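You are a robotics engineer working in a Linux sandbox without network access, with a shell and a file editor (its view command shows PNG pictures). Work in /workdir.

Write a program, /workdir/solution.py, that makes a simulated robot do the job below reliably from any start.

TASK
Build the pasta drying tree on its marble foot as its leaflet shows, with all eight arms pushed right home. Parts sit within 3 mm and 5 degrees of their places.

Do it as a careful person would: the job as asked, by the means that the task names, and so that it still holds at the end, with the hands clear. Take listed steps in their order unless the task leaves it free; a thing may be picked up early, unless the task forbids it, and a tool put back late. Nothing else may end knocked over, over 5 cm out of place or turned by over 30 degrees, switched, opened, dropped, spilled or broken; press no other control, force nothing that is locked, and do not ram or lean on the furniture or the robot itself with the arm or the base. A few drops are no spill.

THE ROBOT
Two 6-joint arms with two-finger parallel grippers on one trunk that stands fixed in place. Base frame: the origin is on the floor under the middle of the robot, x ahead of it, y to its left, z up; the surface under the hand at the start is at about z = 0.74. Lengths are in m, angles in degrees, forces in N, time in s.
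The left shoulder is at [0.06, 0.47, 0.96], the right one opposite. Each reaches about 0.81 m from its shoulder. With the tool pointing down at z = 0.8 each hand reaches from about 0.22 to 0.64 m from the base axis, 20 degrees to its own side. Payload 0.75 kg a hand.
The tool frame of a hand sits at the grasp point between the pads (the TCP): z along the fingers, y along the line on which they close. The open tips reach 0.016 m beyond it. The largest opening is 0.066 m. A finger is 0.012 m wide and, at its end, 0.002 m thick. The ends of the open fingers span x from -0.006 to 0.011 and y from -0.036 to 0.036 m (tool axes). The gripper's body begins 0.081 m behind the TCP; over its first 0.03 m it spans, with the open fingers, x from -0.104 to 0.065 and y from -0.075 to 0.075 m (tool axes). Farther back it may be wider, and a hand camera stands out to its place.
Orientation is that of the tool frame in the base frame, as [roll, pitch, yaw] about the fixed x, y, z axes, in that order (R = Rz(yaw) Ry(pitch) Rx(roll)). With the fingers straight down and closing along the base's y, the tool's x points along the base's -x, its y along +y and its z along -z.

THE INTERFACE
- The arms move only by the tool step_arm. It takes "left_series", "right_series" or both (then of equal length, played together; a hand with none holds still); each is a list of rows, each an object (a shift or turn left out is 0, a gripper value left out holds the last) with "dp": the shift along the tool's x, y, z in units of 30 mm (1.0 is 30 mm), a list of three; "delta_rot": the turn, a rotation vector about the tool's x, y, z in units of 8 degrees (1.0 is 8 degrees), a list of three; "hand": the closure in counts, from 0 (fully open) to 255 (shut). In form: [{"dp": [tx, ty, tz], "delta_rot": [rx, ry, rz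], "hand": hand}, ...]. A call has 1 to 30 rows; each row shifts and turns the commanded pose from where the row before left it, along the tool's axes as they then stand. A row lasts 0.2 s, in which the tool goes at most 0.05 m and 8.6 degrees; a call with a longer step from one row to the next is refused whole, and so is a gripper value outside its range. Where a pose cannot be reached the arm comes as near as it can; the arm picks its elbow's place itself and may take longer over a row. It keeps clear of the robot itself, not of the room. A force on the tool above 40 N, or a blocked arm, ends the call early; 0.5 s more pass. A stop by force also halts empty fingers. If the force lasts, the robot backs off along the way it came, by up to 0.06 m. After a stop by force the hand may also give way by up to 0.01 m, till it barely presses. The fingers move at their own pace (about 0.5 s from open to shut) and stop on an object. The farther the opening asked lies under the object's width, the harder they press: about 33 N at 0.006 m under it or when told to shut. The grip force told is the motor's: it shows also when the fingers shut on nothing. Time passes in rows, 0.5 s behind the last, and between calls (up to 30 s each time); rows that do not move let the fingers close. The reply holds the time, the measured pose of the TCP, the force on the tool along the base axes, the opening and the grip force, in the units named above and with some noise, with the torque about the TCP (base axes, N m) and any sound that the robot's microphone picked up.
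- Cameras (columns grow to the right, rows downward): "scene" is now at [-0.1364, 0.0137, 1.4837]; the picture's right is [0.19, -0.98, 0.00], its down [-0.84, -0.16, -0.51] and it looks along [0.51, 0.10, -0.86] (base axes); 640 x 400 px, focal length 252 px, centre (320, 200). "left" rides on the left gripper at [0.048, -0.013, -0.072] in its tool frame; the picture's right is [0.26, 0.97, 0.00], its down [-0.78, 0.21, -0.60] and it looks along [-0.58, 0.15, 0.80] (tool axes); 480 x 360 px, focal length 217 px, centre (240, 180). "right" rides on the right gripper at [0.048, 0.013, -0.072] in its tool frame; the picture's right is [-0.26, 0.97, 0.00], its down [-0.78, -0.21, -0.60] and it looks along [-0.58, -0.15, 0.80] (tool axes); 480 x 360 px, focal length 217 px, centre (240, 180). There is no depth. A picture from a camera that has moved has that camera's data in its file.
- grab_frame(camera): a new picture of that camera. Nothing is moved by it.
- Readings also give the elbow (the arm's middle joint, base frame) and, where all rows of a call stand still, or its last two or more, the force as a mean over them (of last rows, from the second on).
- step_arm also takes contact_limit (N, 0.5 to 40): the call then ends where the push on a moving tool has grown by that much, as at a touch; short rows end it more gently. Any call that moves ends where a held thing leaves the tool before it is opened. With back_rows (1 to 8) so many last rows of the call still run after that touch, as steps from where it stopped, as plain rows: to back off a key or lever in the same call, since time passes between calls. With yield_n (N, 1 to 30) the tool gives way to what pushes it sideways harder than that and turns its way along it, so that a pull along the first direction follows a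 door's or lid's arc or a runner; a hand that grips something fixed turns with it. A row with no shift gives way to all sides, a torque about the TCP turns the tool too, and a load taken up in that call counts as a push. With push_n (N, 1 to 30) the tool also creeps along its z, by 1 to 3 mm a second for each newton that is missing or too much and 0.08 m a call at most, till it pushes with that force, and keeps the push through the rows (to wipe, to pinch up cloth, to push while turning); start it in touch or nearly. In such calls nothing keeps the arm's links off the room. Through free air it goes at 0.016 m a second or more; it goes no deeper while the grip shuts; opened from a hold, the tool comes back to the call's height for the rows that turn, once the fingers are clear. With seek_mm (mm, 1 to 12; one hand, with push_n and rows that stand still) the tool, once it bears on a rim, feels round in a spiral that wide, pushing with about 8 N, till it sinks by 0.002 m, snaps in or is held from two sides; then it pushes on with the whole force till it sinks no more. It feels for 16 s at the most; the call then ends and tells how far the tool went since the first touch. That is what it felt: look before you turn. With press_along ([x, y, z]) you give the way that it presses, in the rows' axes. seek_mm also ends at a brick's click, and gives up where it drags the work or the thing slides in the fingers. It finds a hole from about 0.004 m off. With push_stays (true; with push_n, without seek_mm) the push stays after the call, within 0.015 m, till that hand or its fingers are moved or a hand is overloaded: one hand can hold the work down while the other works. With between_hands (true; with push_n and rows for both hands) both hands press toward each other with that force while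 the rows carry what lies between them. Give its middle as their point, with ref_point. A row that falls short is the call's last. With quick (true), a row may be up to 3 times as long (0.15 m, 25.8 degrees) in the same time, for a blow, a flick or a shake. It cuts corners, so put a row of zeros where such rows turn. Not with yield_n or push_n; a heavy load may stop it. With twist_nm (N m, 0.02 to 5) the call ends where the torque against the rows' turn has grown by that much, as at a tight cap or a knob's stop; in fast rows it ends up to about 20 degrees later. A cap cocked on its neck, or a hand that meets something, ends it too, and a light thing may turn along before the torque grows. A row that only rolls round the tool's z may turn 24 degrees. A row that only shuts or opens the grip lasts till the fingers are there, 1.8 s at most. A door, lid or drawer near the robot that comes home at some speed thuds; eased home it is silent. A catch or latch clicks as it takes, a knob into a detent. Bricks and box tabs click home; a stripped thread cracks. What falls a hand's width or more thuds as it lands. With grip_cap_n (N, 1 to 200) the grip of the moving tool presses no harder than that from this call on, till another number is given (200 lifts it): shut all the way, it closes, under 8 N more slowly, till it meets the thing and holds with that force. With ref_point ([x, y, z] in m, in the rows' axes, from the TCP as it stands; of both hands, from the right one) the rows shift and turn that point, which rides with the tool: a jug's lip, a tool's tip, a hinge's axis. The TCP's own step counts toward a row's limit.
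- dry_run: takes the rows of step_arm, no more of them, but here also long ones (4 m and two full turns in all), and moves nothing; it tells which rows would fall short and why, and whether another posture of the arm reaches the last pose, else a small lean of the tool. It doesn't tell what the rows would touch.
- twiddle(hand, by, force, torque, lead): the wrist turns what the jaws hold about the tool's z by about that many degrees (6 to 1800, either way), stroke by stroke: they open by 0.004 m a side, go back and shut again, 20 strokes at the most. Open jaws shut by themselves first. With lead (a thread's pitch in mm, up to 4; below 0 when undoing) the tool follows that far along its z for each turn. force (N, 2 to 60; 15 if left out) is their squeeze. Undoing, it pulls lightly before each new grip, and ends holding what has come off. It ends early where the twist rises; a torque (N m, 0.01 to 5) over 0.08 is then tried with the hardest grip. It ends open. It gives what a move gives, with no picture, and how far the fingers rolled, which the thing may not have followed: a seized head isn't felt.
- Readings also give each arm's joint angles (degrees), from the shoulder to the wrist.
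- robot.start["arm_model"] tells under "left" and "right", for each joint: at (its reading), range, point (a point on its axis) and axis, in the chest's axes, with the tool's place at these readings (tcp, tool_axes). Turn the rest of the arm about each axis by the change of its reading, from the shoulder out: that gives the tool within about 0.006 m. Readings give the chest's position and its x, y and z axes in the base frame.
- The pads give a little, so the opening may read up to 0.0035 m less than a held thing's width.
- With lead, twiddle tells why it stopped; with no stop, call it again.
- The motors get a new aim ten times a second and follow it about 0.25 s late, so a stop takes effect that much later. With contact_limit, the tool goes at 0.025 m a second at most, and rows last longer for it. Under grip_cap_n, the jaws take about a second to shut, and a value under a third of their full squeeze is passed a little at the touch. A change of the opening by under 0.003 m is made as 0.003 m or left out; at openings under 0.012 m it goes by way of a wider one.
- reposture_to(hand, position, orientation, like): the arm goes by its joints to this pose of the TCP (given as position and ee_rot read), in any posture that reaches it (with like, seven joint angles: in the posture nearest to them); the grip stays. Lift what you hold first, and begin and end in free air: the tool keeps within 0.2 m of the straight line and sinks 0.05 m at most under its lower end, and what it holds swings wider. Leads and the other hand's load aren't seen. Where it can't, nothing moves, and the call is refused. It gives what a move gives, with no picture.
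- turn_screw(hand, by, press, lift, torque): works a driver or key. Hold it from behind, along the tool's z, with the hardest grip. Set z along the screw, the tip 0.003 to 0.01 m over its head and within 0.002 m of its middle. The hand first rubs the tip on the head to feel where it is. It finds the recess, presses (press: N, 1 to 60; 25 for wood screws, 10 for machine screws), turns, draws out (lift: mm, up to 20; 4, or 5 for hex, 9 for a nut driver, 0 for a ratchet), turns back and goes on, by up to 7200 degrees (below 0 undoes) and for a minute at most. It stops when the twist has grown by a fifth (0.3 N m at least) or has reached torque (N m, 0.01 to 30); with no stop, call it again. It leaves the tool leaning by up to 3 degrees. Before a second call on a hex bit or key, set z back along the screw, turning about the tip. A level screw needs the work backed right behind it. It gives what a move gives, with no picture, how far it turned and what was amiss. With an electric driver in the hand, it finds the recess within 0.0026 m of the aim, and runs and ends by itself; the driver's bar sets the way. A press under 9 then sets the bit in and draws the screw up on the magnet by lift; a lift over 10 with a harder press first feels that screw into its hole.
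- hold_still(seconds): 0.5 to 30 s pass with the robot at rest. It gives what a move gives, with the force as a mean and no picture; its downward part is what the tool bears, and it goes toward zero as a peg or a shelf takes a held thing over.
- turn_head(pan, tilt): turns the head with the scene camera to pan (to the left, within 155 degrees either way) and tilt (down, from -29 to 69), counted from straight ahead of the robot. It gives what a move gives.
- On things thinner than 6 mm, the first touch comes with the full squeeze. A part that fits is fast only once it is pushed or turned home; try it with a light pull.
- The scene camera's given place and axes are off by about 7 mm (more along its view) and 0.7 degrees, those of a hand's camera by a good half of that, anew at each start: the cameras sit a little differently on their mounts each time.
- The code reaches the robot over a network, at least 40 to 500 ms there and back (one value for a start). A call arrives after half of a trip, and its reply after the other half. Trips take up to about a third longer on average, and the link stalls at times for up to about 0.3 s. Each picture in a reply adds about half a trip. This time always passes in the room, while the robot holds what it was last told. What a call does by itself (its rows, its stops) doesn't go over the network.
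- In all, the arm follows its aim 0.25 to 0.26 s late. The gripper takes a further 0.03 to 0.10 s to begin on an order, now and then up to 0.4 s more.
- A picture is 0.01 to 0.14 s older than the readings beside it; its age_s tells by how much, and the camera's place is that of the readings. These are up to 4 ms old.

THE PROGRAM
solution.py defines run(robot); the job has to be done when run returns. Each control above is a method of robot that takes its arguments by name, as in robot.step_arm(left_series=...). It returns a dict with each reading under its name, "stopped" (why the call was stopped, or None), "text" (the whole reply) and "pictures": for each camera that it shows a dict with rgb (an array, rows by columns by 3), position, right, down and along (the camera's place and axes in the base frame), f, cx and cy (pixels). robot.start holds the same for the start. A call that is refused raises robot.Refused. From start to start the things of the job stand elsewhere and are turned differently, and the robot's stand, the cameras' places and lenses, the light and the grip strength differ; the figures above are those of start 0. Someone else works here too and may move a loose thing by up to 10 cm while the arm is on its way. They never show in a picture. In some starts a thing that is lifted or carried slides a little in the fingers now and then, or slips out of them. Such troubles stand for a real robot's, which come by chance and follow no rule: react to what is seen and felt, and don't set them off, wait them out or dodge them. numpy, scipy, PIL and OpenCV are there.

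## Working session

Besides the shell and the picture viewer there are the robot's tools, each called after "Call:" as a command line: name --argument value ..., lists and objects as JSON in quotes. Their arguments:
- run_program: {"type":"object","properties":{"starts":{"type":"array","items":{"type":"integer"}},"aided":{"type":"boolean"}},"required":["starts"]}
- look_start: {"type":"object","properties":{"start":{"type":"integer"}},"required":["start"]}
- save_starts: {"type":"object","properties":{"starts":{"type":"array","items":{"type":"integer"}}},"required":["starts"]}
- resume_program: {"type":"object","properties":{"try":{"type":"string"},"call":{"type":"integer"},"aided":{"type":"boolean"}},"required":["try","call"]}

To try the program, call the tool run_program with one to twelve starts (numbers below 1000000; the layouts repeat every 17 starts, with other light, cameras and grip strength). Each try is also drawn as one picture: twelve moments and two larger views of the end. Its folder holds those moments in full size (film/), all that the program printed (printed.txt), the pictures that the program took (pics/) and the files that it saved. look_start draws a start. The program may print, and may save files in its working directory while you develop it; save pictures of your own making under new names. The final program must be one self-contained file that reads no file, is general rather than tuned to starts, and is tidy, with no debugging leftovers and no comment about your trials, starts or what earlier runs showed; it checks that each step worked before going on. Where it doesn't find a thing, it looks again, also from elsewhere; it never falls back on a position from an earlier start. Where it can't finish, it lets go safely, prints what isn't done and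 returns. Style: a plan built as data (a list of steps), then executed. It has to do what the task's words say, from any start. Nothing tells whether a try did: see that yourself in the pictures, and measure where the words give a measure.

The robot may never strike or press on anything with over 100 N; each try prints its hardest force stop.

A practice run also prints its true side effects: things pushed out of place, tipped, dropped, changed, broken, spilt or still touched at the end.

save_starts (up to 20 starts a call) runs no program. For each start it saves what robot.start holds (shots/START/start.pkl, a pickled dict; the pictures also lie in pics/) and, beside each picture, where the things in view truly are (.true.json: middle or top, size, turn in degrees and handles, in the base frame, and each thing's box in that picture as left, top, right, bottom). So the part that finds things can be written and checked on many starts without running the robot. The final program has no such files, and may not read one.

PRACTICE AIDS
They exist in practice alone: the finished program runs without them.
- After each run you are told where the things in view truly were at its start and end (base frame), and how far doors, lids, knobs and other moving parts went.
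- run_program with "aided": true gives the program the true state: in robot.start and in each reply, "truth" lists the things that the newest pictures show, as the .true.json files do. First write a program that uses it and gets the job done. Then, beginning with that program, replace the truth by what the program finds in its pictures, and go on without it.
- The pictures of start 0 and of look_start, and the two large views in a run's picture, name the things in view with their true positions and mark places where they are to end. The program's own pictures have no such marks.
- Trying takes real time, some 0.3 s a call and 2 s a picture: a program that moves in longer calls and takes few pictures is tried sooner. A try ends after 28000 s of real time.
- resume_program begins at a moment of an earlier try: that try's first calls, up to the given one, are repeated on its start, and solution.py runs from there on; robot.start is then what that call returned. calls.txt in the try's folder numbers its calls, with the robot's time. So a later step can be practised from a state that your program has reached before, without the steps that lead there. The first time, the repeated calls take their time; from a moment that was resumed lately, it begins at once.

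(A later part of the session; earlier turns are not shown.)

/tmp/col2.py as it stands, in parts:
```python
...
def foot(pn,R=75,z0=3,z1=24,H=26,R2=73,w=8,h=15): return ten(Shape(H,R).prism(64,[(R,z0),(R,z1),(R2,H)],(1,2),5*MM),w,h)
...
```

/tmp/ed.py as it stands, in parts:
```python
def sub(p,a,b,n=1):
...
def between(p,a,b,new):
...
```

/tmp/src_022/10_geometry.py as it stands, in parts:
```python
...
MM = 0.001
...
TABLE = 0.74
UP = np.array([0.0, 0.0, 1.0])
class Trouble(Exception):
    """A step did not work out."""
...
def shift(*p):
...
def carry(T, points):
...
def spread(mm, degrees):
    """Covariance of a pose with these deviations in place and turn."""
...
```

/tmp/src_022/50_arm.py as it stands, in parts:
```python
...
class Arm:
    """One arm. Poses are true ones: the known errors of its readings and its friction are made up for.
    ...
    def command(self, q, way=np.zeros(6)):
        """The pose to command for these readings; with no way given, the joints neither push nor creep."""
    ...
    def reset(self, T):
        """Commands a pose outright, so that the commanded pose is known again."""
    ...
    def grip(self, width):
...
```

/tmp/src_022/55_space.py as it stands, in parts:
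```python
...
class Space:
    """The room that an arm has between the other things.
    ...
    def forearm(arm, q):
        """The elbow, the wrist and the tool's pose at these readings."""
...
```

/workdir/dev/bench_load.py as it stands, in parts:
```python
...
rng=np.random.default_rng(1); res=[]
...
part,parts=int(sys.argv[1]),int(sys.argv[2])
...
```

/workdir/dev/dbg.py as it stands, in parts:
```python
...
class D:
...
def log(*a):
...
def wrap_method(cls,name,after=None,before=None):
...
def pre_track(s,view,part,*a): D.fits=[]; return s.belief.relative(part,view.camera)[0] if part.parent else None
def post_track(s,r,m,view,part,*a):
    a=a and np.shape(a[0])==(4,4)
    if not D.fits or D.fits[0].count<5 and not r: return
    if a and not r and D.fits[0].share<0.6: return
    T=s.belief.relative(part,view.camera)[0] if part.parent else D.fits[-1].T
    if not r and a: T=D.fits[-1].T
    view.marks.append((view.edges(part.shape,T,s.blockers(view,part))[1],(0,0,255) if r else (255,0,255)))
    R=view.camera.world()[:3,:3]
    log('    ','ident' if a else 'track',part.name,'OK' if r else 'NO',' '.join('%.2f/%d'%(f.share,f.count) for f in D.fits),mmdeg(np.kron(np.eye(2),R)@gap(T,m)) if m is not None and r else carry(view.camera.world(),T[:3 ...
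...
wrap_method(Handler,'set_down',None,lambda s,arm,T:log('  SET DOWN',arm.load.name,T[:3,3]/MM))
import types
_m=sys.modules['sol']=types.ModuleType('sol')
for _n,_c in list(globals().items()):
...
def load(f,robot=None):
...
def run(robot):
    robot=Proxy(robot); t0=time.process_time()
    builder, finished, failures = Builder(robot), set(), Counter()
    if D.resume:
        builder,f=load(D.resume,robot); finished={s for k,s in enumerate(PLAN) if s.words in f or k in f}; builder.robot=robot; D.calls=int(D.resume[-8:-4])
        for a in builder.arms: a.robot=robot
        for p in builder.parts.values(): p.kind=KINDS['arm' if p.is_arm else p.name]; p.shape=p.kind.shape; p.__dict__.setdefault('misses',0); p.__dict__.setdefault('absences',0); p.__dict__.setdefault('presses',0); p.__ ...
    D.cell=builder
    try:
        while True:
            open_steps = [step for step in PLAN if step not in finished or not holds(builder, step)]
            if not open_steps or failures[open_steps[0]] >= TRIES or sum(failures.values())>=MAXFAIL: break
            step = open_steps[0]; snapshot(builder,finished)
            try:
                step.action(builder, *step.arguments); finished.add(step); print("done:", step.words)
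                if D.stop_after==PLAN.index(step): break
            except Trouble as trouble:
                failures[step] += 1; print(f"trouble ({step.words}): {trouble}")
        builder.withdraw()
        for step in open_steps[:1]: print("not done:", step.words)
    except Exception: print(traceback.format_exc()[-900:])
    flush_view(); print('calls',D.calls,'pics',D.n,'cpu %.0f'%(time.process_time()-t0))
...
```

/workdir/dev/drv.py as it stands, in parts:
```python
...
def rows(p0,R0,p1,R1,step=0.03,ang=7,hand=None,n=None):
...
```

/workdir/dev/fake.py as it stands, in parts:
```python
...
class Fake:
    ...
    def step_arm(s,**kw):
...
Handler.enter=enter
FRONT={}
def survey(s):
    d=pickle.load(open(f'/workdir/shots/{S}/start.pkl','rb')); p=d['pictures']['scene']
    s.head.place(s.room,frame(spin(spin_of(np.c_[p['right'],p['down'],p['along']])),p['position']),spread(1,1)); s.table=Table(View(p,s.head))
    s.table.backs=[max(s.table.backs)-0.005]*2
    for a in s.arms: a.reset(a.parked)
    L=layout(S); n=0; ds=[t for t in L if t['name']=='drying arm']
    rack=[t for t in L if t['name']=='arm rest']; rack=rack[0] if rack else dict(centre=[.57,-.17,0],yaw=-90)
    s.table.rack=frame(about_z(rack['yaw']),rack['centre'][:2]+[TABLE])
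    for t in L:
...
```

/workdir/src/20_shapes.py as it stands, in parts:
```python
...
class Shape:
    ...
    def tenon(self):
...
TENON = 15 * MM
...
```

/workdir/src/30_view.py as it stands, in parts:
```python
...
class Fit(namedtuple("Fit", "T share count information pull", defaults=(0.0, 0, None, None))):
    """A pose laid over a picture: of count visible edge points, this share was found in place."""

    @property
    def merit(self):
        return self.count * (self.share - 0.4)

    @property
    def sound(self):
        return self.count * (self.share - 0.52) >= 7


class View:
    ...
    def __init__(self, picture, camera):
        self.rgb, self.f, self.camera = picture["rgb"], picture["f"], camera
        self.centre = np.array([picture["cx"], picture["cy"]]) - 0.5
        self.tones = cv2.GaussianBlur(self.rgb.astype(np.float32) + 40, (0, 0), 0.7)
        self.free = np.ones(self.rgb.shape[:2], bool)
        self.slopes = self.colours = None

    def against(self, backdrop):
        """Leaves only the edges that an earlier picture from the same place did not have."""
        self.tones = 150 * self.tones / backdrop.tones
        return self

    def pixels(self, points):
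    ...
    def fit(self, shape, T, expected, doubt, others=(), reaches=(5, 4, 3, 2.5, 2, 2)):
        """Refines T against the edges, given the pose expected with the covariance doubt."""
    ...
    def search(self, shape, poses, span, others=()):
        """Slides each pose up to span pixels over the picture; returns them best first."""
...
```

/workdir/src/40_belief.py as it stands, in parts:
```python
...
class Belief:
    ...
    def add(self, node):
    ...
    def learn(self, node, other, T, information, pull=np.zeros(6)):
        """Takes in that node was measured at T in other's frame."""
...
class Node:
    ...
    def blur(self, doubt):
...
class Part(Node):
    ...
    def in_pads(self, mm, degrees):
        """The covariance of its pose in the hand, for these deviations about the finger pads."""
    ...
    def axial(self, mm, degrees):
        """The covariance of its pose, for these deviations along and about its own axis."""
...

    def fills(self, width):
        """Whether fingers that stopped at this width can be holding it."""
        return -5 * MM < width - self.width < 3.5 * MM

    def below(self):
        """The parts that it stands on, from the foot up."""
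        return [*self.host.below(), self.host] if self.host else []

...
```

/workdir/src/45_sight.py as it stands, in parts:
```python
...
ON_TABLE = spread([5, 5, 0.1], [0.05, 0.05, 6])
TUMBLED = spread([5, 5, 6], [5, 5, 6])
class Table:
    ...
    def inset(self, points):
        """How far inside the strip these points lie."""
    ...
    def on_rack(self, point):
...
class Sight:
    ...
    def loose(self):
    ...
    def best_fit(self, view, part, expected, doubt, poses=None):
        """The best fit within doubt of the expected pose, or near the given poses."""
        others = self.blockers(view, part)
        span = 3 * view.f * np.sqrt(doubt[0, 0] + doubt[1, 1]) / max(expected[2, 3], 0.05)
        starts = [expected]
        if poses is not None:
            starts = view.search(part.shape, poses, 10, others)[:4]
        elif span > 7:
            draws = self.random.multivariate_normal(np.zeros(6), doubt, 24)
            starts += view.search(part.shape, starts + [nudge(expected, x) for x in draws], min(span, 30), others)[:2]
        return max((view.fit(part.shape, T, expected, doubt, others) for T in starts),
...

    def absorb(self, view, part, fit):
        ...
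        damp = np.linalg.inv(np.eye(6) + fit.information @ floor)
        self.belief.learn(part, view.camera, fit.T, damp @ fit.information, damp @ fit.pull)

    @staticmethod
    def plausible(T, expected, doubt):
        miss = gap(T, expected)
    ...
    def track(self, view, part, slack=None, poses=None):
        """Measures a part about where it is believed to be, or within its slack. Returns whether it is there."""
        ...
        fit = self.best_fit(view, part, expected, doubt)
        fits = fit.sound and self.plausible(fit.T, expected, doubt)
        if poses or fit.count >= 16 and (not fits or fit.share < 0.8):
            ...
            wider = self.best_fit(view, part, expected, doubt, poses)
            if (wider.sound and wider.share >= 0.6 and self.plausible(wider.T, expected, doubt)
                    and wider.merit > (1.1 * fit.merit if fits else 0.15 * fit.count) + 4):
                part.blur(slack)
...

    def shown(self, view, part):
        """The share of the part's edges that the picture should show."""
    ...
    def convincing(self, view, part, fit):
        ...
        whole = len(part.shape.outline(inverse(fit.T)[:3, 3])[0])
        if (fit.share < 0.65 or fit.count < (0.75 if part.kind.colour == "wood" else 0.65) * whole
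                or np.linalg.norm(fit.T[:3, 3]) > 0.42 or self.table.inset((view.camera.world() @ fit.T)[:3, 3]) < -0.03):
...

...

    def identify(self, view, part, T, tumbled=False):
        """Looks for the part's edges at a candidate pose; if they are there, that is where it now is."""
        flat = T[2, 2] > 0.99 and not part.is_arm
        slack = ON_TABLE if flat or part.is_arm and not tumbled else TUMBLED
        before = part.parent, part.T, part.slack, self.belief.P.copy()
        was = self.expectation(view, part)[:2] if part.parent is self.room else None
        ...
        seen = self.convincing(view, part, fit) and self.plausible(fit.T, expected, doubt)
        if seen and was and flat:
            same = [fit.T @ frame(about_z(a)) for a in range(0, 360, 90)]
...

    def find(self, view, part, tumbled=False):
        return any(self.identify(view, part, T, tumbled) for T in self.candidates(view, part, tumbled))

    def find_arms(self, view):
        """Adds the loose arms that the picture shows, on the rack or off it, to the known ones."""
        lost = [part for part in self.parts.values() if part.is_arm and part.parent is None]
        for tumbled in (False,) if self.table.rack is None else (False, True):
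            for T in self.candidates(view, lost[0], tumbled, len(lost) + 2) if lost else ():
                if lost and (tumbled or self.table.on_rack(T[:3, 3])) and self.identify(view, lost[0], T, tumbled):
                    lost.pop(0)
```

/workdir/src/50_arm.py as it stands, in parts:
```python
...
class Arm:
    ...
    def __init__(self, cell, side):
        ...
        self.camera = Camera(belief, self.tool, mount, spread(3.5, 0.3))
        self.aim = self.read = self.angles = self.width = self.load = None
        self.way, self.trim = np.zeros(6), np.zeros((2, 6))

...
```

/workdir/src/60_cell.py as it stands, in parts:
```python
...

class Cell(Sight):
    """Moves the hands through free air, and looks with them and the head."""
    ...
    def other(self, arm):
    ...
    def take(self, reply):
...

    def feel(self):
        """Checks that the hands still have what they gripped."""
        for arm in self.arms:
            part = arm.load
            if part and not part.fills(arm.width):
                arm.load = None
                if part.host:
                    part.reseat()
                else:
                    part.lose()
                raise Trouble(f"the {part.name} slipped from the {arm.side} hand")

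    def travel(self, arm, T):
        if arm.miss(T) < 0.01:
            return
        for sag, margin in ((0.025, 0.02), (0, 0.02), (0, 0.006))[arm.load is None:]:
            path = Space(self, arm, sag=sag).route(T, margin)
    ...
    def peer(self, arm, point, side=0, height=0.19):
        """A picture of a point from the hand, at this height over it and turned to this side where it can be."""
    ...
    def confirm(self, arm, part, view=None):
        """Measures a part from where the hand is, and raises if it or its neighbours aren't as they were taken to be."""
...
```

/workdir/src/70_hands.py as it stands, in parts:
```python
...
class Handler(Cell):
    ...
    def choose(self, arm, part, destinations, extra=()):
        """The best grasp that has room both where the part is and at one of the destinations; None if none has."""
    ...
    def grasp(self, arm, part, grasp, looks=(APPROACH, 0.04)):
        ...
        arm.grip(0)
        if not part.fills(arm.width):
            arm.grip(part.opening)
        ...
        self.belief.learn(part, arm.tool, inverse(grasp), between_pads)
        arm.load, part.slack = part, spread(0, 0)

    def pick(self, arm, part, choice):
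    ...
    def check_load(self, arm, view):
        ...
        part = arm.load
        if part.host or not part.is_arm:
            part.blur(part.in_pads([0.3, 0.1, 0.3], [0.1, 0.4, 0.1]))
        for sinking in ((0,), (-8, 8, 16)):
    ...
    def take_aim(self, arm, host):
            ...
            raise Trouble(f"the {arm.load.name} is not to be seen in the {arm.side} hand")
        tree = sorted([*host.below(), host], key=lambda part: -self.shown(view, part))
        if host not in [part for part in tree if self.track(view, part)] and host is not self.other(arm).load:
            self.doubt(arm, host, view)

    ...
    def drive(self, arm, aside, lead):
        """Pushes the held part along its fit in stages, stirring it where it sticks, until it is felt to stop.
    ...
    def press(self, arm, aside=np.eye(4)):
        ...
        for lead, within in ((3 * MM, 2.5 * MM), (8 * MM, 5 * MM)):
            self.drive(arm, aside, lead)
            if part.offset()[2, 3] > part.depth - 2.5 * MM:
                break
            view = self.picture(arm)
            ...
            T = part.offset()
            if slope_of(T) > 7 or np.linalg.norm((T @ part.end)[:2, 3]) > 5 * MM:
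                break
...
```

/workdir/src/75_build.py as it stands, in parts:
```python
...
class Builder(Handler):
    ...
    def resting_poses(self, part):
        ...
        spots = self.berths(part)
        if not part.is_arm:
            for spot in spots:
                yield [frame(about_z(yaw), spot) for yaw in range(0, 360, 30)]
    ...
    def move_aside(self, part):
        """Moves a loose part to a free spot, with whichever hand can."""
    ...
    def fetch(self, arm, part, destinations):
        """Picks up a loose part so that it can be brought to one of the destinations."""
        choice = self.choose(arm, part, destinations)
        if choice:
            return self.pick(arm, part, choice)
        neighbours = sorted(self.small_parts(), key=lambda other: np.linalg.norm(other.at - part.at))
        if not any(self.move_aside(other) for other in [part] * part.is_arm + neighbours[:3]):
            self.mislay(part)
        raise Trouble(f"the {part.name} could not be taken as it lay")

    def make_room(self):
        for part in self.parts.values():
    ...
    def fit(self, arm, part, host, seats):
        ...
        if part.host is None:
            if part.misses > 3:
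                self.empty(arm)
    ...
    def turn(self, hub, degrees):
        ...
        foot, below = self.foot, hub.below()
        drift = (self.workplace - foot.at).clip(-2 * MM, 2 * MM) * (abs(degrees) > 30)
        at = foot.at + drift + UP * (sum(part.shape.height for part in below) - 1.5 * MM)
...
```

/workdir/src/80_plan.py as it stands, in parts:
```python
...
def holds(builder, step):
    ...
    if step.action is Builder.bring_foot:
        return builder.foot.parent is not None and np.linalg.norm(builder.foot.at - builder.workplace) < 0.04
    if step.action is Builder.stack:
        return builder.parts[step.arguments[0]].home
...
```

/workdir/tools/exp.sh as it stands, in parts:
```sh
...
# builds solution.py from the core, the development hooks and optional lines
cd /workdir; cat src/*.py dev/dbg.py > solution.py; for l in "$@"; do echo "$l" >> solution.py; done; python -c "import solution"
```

```bash
cd /workdir && python - <<'E'
import sys; sys.path.insert(0,'tools')
from ed import *
# acceptance of fits
sub('src/30_view.py','''
    @property
    def sound(self):
        return self.count * (self.share - 0.52) >= 7
''','')
sub('src/30_view.py','''        self.slopes = self.colours = None
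''','''        self.slopes = self.colours = None
        self.chance = 0.52  # the share of a shape's edges that may be found where it is not
''')
sub('src/30_view.py','''        self.tones = 150 * self.tones / backdrop.tones
        return self
''','''        self.tones, self.chance = 150 * self.tones / backdrop.tones, 0.35
        return self

    def bears_out(self, fit, margin=0.0):
        return fit.count * (fit.share - self.chance) >= 7 and fit.share >= self.chance + margin
''')
sub('src/45_sight.py','fits = fit.sound and self.plausible','fits = view.bears_out(fit) and self.plausible')
sub('src/45_sight.py','''            if (wider.sound and wider.share >= 0.6 and self.plausible(wider.T, expected, doubt)
                    and wider.merit > (1.1 * fit.merit if fits else 0.15 * fit.count) + 4):''','''            better = wider.share > fit.share and wider.merit > 1.1 * fit.merit + 4
            if ((better if fits else wider.merit > (view.chance - 0.37) * fit.count + 4)
                    and view.bears_out(wider, 0.08) and self.plausible(wider.T, expected, doubt)):''')
sub('src/45_sight.py','''            starts = view.search(part.shape, poses, 10, others)[:4]
''','''            starts += view.search(part.shape, poses, 10, others)[:4]
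''')
sub('src/45_sight.py','if (fit.share < 0.65 or fit.count <','if (fit.share < (0.58 if part.is_arm else 0.65) or fit.count <')
sub('src/45_sight.py','''    def identify(self, view, part, T, tumbled=False):''','''    def identify(self, view, part, T, slack):''')
sub('src/45_sight.py','''        flat = T[2, 2] > 0.99 and not part.is_arm
        slack = ON_TABLE if flat or part.is_arm and not tumbled else TUMBLED
''','')
sub('src/45_sight.py','if seen and was and flat:','if seen and was and T[2, 2] > 0.99:')
between('src/45_sight.py','    def find(self','','''    def find(self, view, part, tumbled=False):
        candidates = self.candidates(view, part, tumbled)
        return any(self.identify(view, part, T, slack) for slack in (ON_TABLE, TUMBLED)[:1 + tumbled] for T in candidates)

    def find_arms(self, view):
        """Adds the loose arms that the picture shows, on the rack or off it, to the known ones."""
        lost = [part for part in self.parts.values() if part.is_arm and part.parent is None]
        for T in self.candidates(view, lost[0], False, len(lost) + 2) if lost else ():
            if lost and self.table.on_rack(T[:3, 3]) and self.identify(view, lost[0], T, ON_TABLE):
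                lost.pop(0)
        if lost and self.table.rack is not None:
            self.find(view, lost[0], tumbled=True)
''')
sub('src/45_sight.py','''        self.belief.learn(part, view.camera, fit.T, damp @ fit.information, damp @ fit.pull)
''','''        self.belief.learn(part, view.camera, fit.T, damp @ fit.information, damp @ fit.pull)
        if part.parent is self.room:
            part.T = shift(UP * max(0, TABLE - carry(part.T, part.skin)[:, 2].min())) @ part.T
''')
# slips
sub('src/50_arm.py','self.aim = self.read = self.angles = self.width = self.load = None','self.aim = self.read = self.angles = self.width = None\n        self.load = self.gripped = None  # what it holds, and at which width')
between('src/60_cell.py','    def feel(self):','    def travel(','''    def feel(self):
        """Checks that the hands still have what they gripped. A part that slips may be caught by its tenon."""
        for arm in self.arms:
            part = arm.load
            if part is None or abs(arm.width - arm.gripped) < 4 * MM:
                continue
            if part.host is None and 0.012 < arm.width < 0.02 < arm.gripped:
                part.T = part.T @ shift(0, 0, part.kind.grip[0] * MM - part.shape.height - TENON)
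                part.misses, arm.gripped = MISSES, arm.width
            else:
                arm.load = None
                (part.reseat if part.host else part.lose)()
                arm.grip(part.opening)
            raise Trouble(f"the {part.name} slipped in the {arm.side} hand")

''')
sub('src/60_cell.py','''class Cell(Sight):''','''MISSES = 4  # after so many tries at its fit, a part is put down and gripped anew


class Cell(Sight):''')
sub('src/75_build.py','if part.misses > 3:','if part.misses >= MISSES:')
sub('src/70_hands.py','''        arm.load, part.slack = part, spread(0, 0)''','''        arm.load, arm.gripped, part.slack = part, arm.width, spread(0, 0)''')
sub('src/70_hands.py','''        if not part.fills(arm.width):''','''        if not -5 * MM < arm.width - part.width < 3.5 * MM:''')
between('src/40_belief.py','    def fills(','    def below(','')
# aiming
sub('src/70_hands.py','''        if part.host or not part.is_arm:
            part.blur(''','''        if not part.is_arm:
            part.blur(''')
sub('src/70_hands.py','''        tree = sorted([*host.below(), host], key=lambda part: -self.shown(view, part))
        if host not in [part for part in tree if self.track(view, part)] and host is not self.other(arm).load:
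''','''        for part in host.below():
            self.track(view, part, None if part is self.foot else spread(0, 0))
        if not self.track(view, host) and host is not self.other(arm).load:
''')
sub('src/70_hands.py','''            self.drive(arm, aside, lead)
''','''            self.drive(arm, aside, lead)
            part.blur(part.axial(1, 0) + part.in_pads([0.3, 0.1, 0.3], [0.1, 0.4, 0.1]))
''')
sub('src/70_hands.py','np.linalg.norm((T @ part.end)[:2, 3]) > 5 * MM:','np.linalg.norm((T @ part.end)[:2, 3]) > (8 if part.is_arm else 5) * MM:')
# fetching, drift
between('src/75_build.py','''        choice = self.choose(arm, part, destinations)
        if choice:
            return self.pick''','''        if not any(self.move_aside''','''        choice = self.choose(arm, part, destinations)
        if choice is None:
            self.confirm(arm, part, self.peer(arm, part.at, height=0.12))
            choice = self.choose(arm, part, destinations)
        if choice:
            return self.pick(arm, part, choice)
        near = sorted((other for other in self.loose() if other is not self.foot and (other is part or not other.is_arm)),
                      key=lambda other: np.linalg.norm(other.at - part.at))
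''')
sub('src/75_build.py','''        if not any(self.move_aside(other) for other in [part] * part.is_arm + neighbours[:3]):''','''        if not any(self.move_aside(other) for other in near if np.linalg.norm(other.at - part.at) < 0.2):''')
sub('src/75_build.py','.clip(-2 * MM, 2 * MM) * (abs(degrees) > 30)','.clip(-4 * MM, 4 * MM) * (abs(degrees) > 30)')
sub('src/80_plan.py','''        return builder.foot.parent is not None and np.linalg.norm(builder.foot.at - builder.workplace) < 0.04
''','''        in_place = np.linalg.norm(builder.foot.at - builder.workplace) < 0.04
        return builder.foot.parent is not None and (in_place or builder.parts["column"].home)
''')
sub('dev/dbg.py',"        for a in builder.arms: a.robot=robot\n","        for a in builder.arms: a.robot=robot; a.__dict__.setdefault('gripped',a.width)\n")
sub('dev/dbg.py',"def post_track(s,r,m,view,part,*a):\n    a=a and np.shape(a[0])==(4,4)","def post_track(s,r,m,view,part,*a):\n    a=a and a[0] is not None and np.shape(a[0])==(4,4)")
sub('dev/dbg.py',"import types\n",'''D.drop=0; D.armed=None; D.rng=None; D.dropped=set()
def pre_travel(s,arm,T):
    p=arm.load
    if D.rng is None: D.rng=np.random.default_rng(int(abs(s.robot.start['left_position'][0])*1e6))
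    if D.drop and p and not p.host and p is not s.foot and p.name not in D.dropped:
        D.dropped.add(p.name)
        if D.rng.random()<D.drop*(0.4 if p.is_arm else 1): D.armed=arm
wrap_method(Cell,'travel',None,pre_travel)
_play=Arm.play
def play(s,rows):
    if D.armed is s and len(rows)>8:
        D.armed=None; k=int(D.rng.integers(0,min(len(rows)-3,14))); rows=rows[:k+3]; rows[k]['hand']=int(max(0,255*(1-(s.width+0.01)/0.066)))
        s.cell.take(s.robot.step_arm(**{s.side+'_series':rows+[{'hand':255},{},{}]})); log('  DROPPED',s.load.name,k,s.load.at/MM); s.reset(s.command(s.linkage.read)); s.cell.feel()
    _play(s,rows)
Arm.play=play
import types
''')
sub('dev/fake.py',"FRONT={}\n",'''FRONT={}
of=Arm.follow
def follow(s,path):
    if s.load and not s.load.host:
        m=min(s.cell.table.inset((Space.forearm(s,q)[2]@s.load.T)[:3,3]) for q in path)
        if m<0.02: LOG.append('OUT %s %.0f'%(s.load.name,m/MM))
    of(s,path)
Arm.follow=follow
''')
E
(python dev/fake.py 0 1 2 3 4 5 6 7 8 > /tmp/f1.txt 2>&1 & python dev/fake.py 9 10 11 12 13 14 15 16 > /tmp/f2.txt 2>&1; wait); cat /tmp/f1.txt /tmp/f2.txt | tr '|' '\n' | grep "calls\|OUT\|!!\|Error" | cut -c1-60 | tr '\n' ';' | sed 's/;\([0-9]\)/\n\1/g'; (python dev/bench_load.py 0 2 > /tmp/b1 & python dev/bench_load.py 1 2 > /tmp/b2; wait); tail -qn3 /tmp/b1 /tmp/b2
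```

```text
0 10s calls 319 rows 3160 pics 105 foot [434.  22.] W [434. 
1 12s calls 331 rows 3331 pics 107 foot [497. -41.] W [460. 
2 10s calls 318 rows 3160 pics 105 foot [437.  84.] W [437. 
3 12s calls 351 rows 3596 pics 111 foot [411.  25.] W [360. ; OUT finial 5 ; OUT finial 6 ; OUT arm 8 8 
4 13s calls 348 rows 3545 pics 111 foot [485. -86.] W [420. 
5 11s calls 331 rows 3331 pics 107 foot [421.  -3.] W [370. ; OUT arm 1 3 ; OUT arm 8 0 
6 10s calls 324 rows 3283 pics 105 foot [385.  21.] W [385. 
7 13s calls 347 rows 3475 pics 113 foot [320. -57.] W [320. ; OUT arm 1 -16 ; OUT arm 1 -11 ; OUT arm 1 0 ; OUT arm 1 1 ; OUT arm 1 8 ; OUT arm 2 -16 ; OUT arm 2 -11 ; OUT arm 2 -0 ; OUT arm 2 1 ; OUT arm 2 8 ; OUT arm 3 -17 ; OUT arm 3 -11 ; OUT arm 3 -0 ; OUT arm 3 1 ; OUT arm 3 8 ; OUT arm 4 -17 ; OUT arm 4 -11 ; OUT arm 4 -0 ; OUT arm 4 1 ; OUT arm 4 8 ; OUT arm 5 -17 ; OUT arm 5 -11 ; OUT arm 5 -0 ; OUT arm 5 1 ; OUT arm 5 8 ; OUT arm 6 -17 ; OUT arm 6 -11 ; OUT arm 6 -0 ; OUT arm 6 1 ; OUT arm 6 8 ; OUT arm 7 -17 ; OUT arm 7 -11 ; OUT arm 7 -0 ; OUT arm 7 1 ; OUT arm 7 8 ; OUT arm 8 -43 ; OUT arm 8 -11 ; OUT arm 8 -0 ; OUT arm 8 1 ; OUT arm 8 8 
8 7s calls 343 rows 3442 pics 111 foot [ 385. -126.] W [340.; OUT arm 1 -13 ; OUT arm 1 -7 ; OUT arm 1 4 ; OUT arm 1 5 ; OUT arm 1 11 ; OUT arm 2 -10 ; OUT arm 2 -5 ; OUT arm 2 6 ; OUT arm 2 7 ; OUT arm 2 13 ; OUT arm 3 -10 ; OUT arm 3 -4 ; OUT arm 3 6 ; OUT arm 3 7 ; OUT arm 3 14 ; OUT arm 4 -10 ; OUT arm 4 -4 ; OUT arm 4 6 ; OUT arm 4 8 ; OUT arm 4 14 ; OUT arm 5 -10 ; OUT arm 5 -4 ; OUT arm 5 7 ; OUT arm 5 8 ; OUT arm 5 14 ; OUT arm 6 -9 ; OUT arm 6 -4 ; OUT arm 6 7 ; OUT arm 6 8 ; OUT arm 6 14 ; OUT arm 7 -9 ; OUT arm 7 -4 ; OUT arm 7 7 ; OUT arm 7 8 ; OUT arm 7 14 ; OUT arm 8 -9 ; OUT arm 8 -4 ; OUT arm 8 7 ; OUT arm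 8 8 ; OUT arm 8 15 
9 11s calls 344 rows 3440 pics 111 foot [ 528. -201.] W [410; OUT arm 1 -16 ; OUT arm 1 -10 ; OUT arm 1 -1 ; OUT arm 1 -0 ; OUT arm 1 6 ; OUT arm 2 -15 ; OUT arm 2 -10 ; OUT arm 2 -0 ; OUT arm 2 1 ; OUT arm 2 7 ; OUT arm 3 -15 ; OUT arm 3 -10 ; OUT arm 3 -0 ; OUT arm 3 1 ; OUT arm 3 7 ; OUT arm 4 -15 ; OUT arm 4 -10 ; OUT arm 4 -0 ; OUT arm 4 1 ; OUT arm 4 7 ; OUT arm 5 -15 ; OUT arm 5 -10 ; OUT arm 5 0 ; OUT arm 5 1 ; OUT arm 5 7 ; OUT arm 6 -15 ; OUT arm 6 -10 ; OUT arm 6 0 ; OUT arm 6 1 ; OUT arm 6 7 ; OUT arm 7 -14 ; OUT arm 7 -10 ; OUT arm 7 0 ; OUT arm 7 1 ; OUT arm 7 7 ; OUT arm 8 -14 ; OUT arm 8 -9 ; OUT arm 8 0 ; OUT arm 8 1 ; OUT arm 8 7 
10 10s calls 323 rows 3101 pics 107 foot [592.  84.] W [490.; OUT arm 1 -6 ; OUT arm 1 -1 ; OUT arm 1 7 ; OUT arm 1 8 ; OUT arm 1 13 ; OUT arm 2 -3 ; OUT arm 2 2 ; OUT arm 2 11 ; OUT arm 2 12 ; OUT arm 2 17 ; OUT arm 3 -1 ; OUT arm 3 3 ; OUT arm 3 12 ; OUT arm 3 13 ; OUT arm 3 18 ; OUT arm 4 0 ; OUT arm 4 4 ; OUT arm 4 12 ; OUT arm 4 13 ; OUT arm 4 19 ; OUT arm 5 1 ; OUT arm 5 5 ; OUT arm 5 12 ; OUT arm 5 13 ; OUT arm 5 18 ; OUT arm 6 3 ; OUT arm 6 6 ; OUT arm 6 11 ; OUT arm 6 12 ; OUT arm 6 17 ; OUT arm 7 4 ; OUT arm 7 8 ; OUT arm 7 11 ; OUT arm 7 12 ; OUT arm 7 17 ; OUT arm 8 7 ; OUT arm 8 10 ; OUT arm 8 13 ; OUT arm 8 14 ; OUT arm 8 19 
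11 12s calls 331 rows 3326 pics 107 foot [411. -83.] W [380.; OUT arm 1 -17 ; OUT arm 1 -12 ; OUT arm 1 -2 ; OUT arm 1 -1 ; OUT arm 1 5 ; OUT arm 2 -15 ; OUT arm 2 -9 ; OUT arm 2 1 ; OUT arm 2 2 ; OUT arm 2 8 ; OUT arm 3 -15 ; OUT arm 3 -9 ; OUT arm 3 1 ; OUT arm 3 2 ; OUT arm 3 8 ; OUT arm 4 -14 ; OUT arm 4 -9 ; OUT arm 4 1 ; OUT arm 4 2 ; OUT arm 4 8 ; OUT arm 5 -14 ; OUT arm 5 -9 ; OUT arm 5 1 ; OUT arm 5 3 ; OUT arm 5 9 ; OUT arm 6 -14 ; OUT arm 6 -9 ; OUT arm 6 1 ; OUT arm 6 2 ; OUT arm 6 9 ; OUT arm 7 -13 ; OUT arm 7 -9 ; OUT arm 7 1 ; OUT arm 7 3 ; OUT arm 7 9 ; OUT arm 8 -13 ; OUT arm 8 -8 ; OUT arm 8 2 ; OUT arm 8 3 ; OUT arm 8 9 
12 15s calls 398 rows 3840 pics 127 foot [ 461. -118.] W [34; OUT arm 1 18 
13 10s calls 328 rows 3139 pics 109 foot [442.  49.] W [442.
14 11s calls 351 rows 3429 pics 115 foot [543.  49.] W [480.
15 12s calls 332 rows 3331 pics 107 foot [479. -98.] W [380.
16 11s calls 348 rows 3534 pics 111 foot [446.  30.] W [420.;0 29 ok 1.0 lat [0.1 0.3] ax [0.1 0.3] bad 0 share 0.93 count 63 min 47
1 29 ok 1.0 lat [2.2 4.4] ax [0.4 1.2] bad 6 share 0.94 count 64 min 47
2 29 ok 1.0 lat [1.7 5. ] ax [0.3 0.6] bad 5 share 0.96 count 64 min 49
0 29 ok 1.0 lat [0.1 0.6] ax [0.1 0.3] bad 0 share 0.94 count 66 min 34
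1 29 ok 1.0 lat [1.8 3.3] ax [0.5 1.9] bad 4 share 0.90 count 68 min 34
2 29 ok 1.0 lat [1.2 3.3] ax [0.3 0.8] bad 3 share 0.96 count 67 min 35
```

```bash
cd /workdir; ls; wc -l src/*.py; cat tools/exp.sh; cat dev/dbg.py
```

```text
dev
pics
runs
shots
solution.py
src
start0
tools
  127 src/10_geometry.py
  164 src/20_shapes.py
  151 src/30_view.py
  232 src/40_belief.py
  253 src/45_sight.py
  168 src/50_arm.py
   91 src/55_space.py
  177 src/60_cell.py
  211 src/70_hands.py
  300 src/75_build.py
   56 src/80_plan.py
 1930 total
#!/bin/bash
# builds solution.py from the core, the development hooks and optional lines
cd /workdir; cat src/*.py dev/dbg.py > solution.py; for l in "$@"; do echo "$l" >> solution.py; done; python -c "import solution"


# development hooks, appended to the program for experiments
import pickle, os, sys, time, traceback
np.set_printoptions(precision=1, suppress=True, linewidth=200)
NAMES={'marble foot':'foot','tall column':'column','dark hub':'dark hub','short spacer':'spacer','teal hub':'teal hub','ball finial':'finial'}
def mmdeg(x): return np.r_[x[:3]/MM,x[3:]/DEG]
class D:
    calls=0; t=0; n=0; reply={}; truth=[]; view=None; cell=None; out=None; resume=None; stop_after=None; fits=[]
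def log(*a):
    if D.out is None: D.out=open('log.txt','w')
    _print('[%d %.0fs]'%(D.calls,D.t),*a,file=D.out,flush=True)
_print=print
def print(*a):
    log('##',*a)
    if not str(a[0]).startswith('done'): _print('[%d]'%D.calls,*a)
class Proxy:
    def __init__(s,r): s.r=r; s.start=r.start; s.Refused=r.Refused
    def __getattr__(s,name):
        f=getattr(s.r,name)
        def call(**k):
            try: r=f(**k)
            except s.Refused as e: D.calls+=1; log('REFUSED',name,e); raise
            D.calls+=1; D.t=r.get('t',D.t); D.reply=r
            if name=='grab_frame' and 'truth' in r: D.truth=r['truth']
            x=[l[:200] for l in r['text'].split('\n') if not l.startswith(('left_','right_','left joints','right joints','chest','head','t:','truth')) and 'stops so far' not in l]
            if x and name!='grab_frame': log('   TEXT',name,x)
            return r
        return call
def wrap_method(cls,name,after=None,before=None):
    f=getattr(cls,name)
    def g(s,*a,**k):
        m=before(s,*a,**k) if before else None
        r=f(s,*a,**k)
        if after: after(s,r,m,*a,**k)
        return r
    setattr(cls,name,g)
def flush_view():
    v=D.view
    if v is None: return
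    im=cv2.resize(v.rgb[:,:,::-1],None,fx=2,fy=2,interpolation=cv2.INTER_CUBIC)
    for px,col in v.marks:
        for p in px: cv2.circle(im,tuple(int(x) for x in np.round((p+0.5)*2-0.5)),1,col,-1)
    cv2.imwrite('fit%03d.jpg'%v.n,im if v.camera is D.cell.head else im[::-1,::-1]); D.view=None
def new_view(s,v,m,*a):
    flush_view(); D.n+=1; v.n=D.n; v.marks=[]; D.view=v; dump((s,v.rgb,v.f,v.centre,v.free,v.camera),'pic%03d.pkl'%D.n); log(' pic',v.n,a[0].side if a else 'scene')
wrap_method(Cell,'picture',new_view); wrap_method(Cell,'overview',new_view)
wrap_method(Sight,'best_fit',lambda s,r,m,*a,**k:D.fits.append(r))
def pre_track(s,view,part,*a): D.fits=[]; return s.belief.relative(part,view.camera)[0] if part.parent else None
def post_track(s,r,m,view,part,*a):
    a=a and a[0] is not None and np.shape(a[0])==(4,4)
    if not D.fits or D.fits[0].count<5 and not r: return
    if a and not r and D.fits[0].share<0.6: return
    T=s.belief.relative(part,view.camera)[0] if part.parent else D.fits[-1].T
    if not r and a: T=D.fits[-1].T
    view.marks.append((view.edges(part.shape,T,s.blockers(view,part))[1],(0,0,255) if r else (255,0,255)))
    R=view.camera.world()[:3,:3]
    log('    ','ident' if a else 'track',part.name,'OK' if r else 'NO',' '.join('%.2f/%d'%(f.share,f.count) for f in D.fits),mmdeg(np.kron(np.eye(2),R)@gap(T,m)) if m is not None and r else carry(view.camera.world(),T[:3,3])/MM)
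wrap_method(Sight,'track',post_track,pre_track); wrap_method(Sight,'identify',post_track,pre_track)
wrap_method(Sight,'reconsider',lambda s,r,m,v,p:log('     reconsider',p.name,mmdeg(gap(inverse(m)@p.T,np.eye(4)))) if not np.allclose(m,p.T) else None,lambda s,v,p:p.T)
wrap_method(Cell,'calibrate',lambda s,r,m,a:log('  calibrate',a.side,r,a.camera.T[:3,3]/MM))
def F(arm): return np.array(D.reply.get(arm.side+'_ft_force',[0,0,0]))
wrap_method(Arm,'settle',lambda s,r,m,T,tip=np.eye(4),within=0:log('   settle',s.side,D.calls-m,mmdeg(gap(s.pose@tip,T))),lambda s,*a,**k:D.calls)
def post_push(s,r,m,poses,tip):
    q=s.joints_for(poses[-1]@inverse(tip)); p=s.load
    log('   push' if len(poses)<3 else '   rock',s.side,mmdeg(gap(s.pose@tip,poses[-1])),'F',F(s),'other',(s.cell.other(s).pose[:3,3]-m)/MM,'dq10',np.round(10*(s.linkage.read-q)).astype(int),s.way.astype(int),'off',p.offset()[:3,3]/MM if p.host else '')
wrap_method(Arm,'push',post_push,lambda s,*a:s.cell.other(s).pose[:3,3])
wrap_method(Handler,'grasp',lambda s,r,m,arm,part,g,**k:log('  GRASPED',arm.side,part.name,'w %.1f'%(arm.width/MM),'tilt %.0f'%(180-slope_of(arm.pose)),mmdeg(gap(part.T,inverse(g))),'q',arm.linkage.read.round(0)))
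wrap_method(Handler,'press',lambda s,r,m,arm,*a:log('  PRESSED',arm.load.name,mmdeg(gap(arm.load.offset(),np.eye(4)))))
def truths():
    T={NAMES.get(t['name'],t['name']):t for t in D.truth}; out=[]
    for n in NAMES.values():
        if n in T and (n=='foot' or T[n]['centre'][2]>0.82): out.append('%s %s y%.0f t%.0f'%(n,[round(x*1000) for x in T[n]['centre']],T[n]['yaw'],T[n]['tilt']))
    for t in D.truth:
        if t['name']=='drying arm' and t['centre'][2]>0.88:
            h=T.get('dark hub' if t['centre'][2]<0.96 else 'teal hub')
            if h: out.append('d%.0f'%(103-1000*np.hypot(*(np.array(h['centre'])-t['centre'])[:2])))
    return ' | '.join(out)
wrap_method(Handler,'proud',lambda s,r,m,arm,part:log('  PROUD',part.name,'%.1f'%(r/MM),mmdeg(gap(part.offset(),np.eye(4))),truths()))
wrap_method(Builder,'turn',lambda s,r,m,hub,d:log('  TURNED %.0f'%d,'%.1f'%wrap(heading(hub.world()[:3,0])-m),'F',F(s.left),s.foot.at/MM),lambda s,hub,d:heading(hub.world()[:3,0]))
wrap_method(Cell,'confirm',lambda s,r,m,arm,part,*a:log('     truth',truths()) if part.host and D.truth else None)
wrap_method(Builder,'best_workplace',lambda s,r,m:log('  workplace',r/MM,'foot',s.foot.at/MM,'table',np.array([s.table.front,*s.table.backs])/MM))
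wrap_method(Handler,'set_down',None,lambda s,arm,T:log('  SET DOWN',arm.load.name,T[:3,3]/MM))
D.drop=0; D.armed=None; D.rng=None; D.dropped=set()
def pre_travel(s,arm,T):
    p=arm.load
    if D.rng is None: D.rng=np.random.default_rng(int(abs(s.robot.start['left_position'][0])*1e6))
    if D.drop and p and not p.host and p is not s.foot and p.name not in D.dropped:
        D.dropped.add(p.name)
        if D.rng.random()<D.drop*(0.4 if p.is_arm else 1): D.armed=arm
wrap_method(Cell,'travel',None,pre_travel)
_play=Arm.play
def play(s,rows):
    if D.armed is s and len(rows)>8:
        D.armed=None; k=int(D.rng.integers(0,min(len(rows)-3,14))); rows=rows[:k+3]; rows[k]['hand']=int(max(0,255*(1-(s.width+0.01)/0.066)))
        s.cell.take(s.robot.step_arm(**{s.side+'_series':rows+[{'hand':255},{},{}]})); log('  DROPPED',s.load.name,k,s.load.at/MM); s.reset(s.command(s.linkage.read)); s.cell.feel()
    _play(s,rows)
Arm.play=play
import types
_m=sys.modules['sol']=types.ModuleType('sol')
for _n,_c in list(globals().items()):
    if isinstance(_c,type) and _c.__module__==__name__: _c.__module__='sol'; setattr(_m,_n,_c)
import gzip
class Pk(pickle.Pickler):
    def persistent_id(s,o):
        if isinstance(o,Proxy): return 'robot'
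        for n,k in KINDS.items():
            if o is k: return 'kind:'+n
            if o is k.shape: return 'shape:'+n
def dump(o,f):
    with gzip.open(f,'wb',1) as h: Pk(h).dump(o)
def load(f,robot=None):
    class U(pickle.Unpickler):
        def persistent_load(s,i): return robot if i=='robot' else KINDS[i[5:]] if i[0]=='k' else KINDS[i[6:]].shape
    return U(gzip.open(f) if open(f,'rb').read(2)==b'\x1f\x8b' else open(f,'rb')).load()
def snapshot(b,finished): dump((b,[s.words for s in finished]),'state%04d.pkl'%D.calls)
def run(robot):
    robot=Proxy(robot); t0=time.process_time()
    builder, finished, failures = Builder(robot), set(), Counter()
    if D.resume:
        builder,f=load(D.resume,robot); finished={s for k,s in enumerate(PLAN) if s.words in f or k in f}; builder.robot=robot; D.calls=int(D.resume[-8:-4])
        for a in builder.arms: a.robot=robot; a.__dict__.setdefault('gripped',a.width)
        for p in builder.parts.values(): p.kind=KINDS['arm' if p.is_arm else p.name]; p.shape=p.kind.shape; p.__dict__.setdefault('misses',0); p.__dict__.setdefault('absences',0); p.__dict__.setdefault('presses',0); p.__dict__.setdefault('origin',None)
    D.cell=builder
    try:
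        while True:
            open_steps = [step for step in PLAN if step not in finished or not holds(builder, step)]
            if not open_steps or failures[open_steps[0]] >= TRIES or sum(failures.values())>=MAXFAIL: break
            step = open_steps[0]; snapshot(builder,finished)
            try:
                step.action(builder, *step.arguments); finished.add(step); print("done:", step.words)
                if D.stop_after==PLAN.index(step): break
            except Trouble as trouble:
                failures[step] += 1; print(f"trouble ({step.words}): {trouble}")
        builder.withdraw()
        for step in open_steps[:1]: print("not done:", step.words)
    except Exception: print(traceback.format_exc()[-900:])
    flush_view(); print('calls',D.calls,'pics',D.n,'cpu %.0f'%(time.process_time()-t0))
MAXFAIL=10
```

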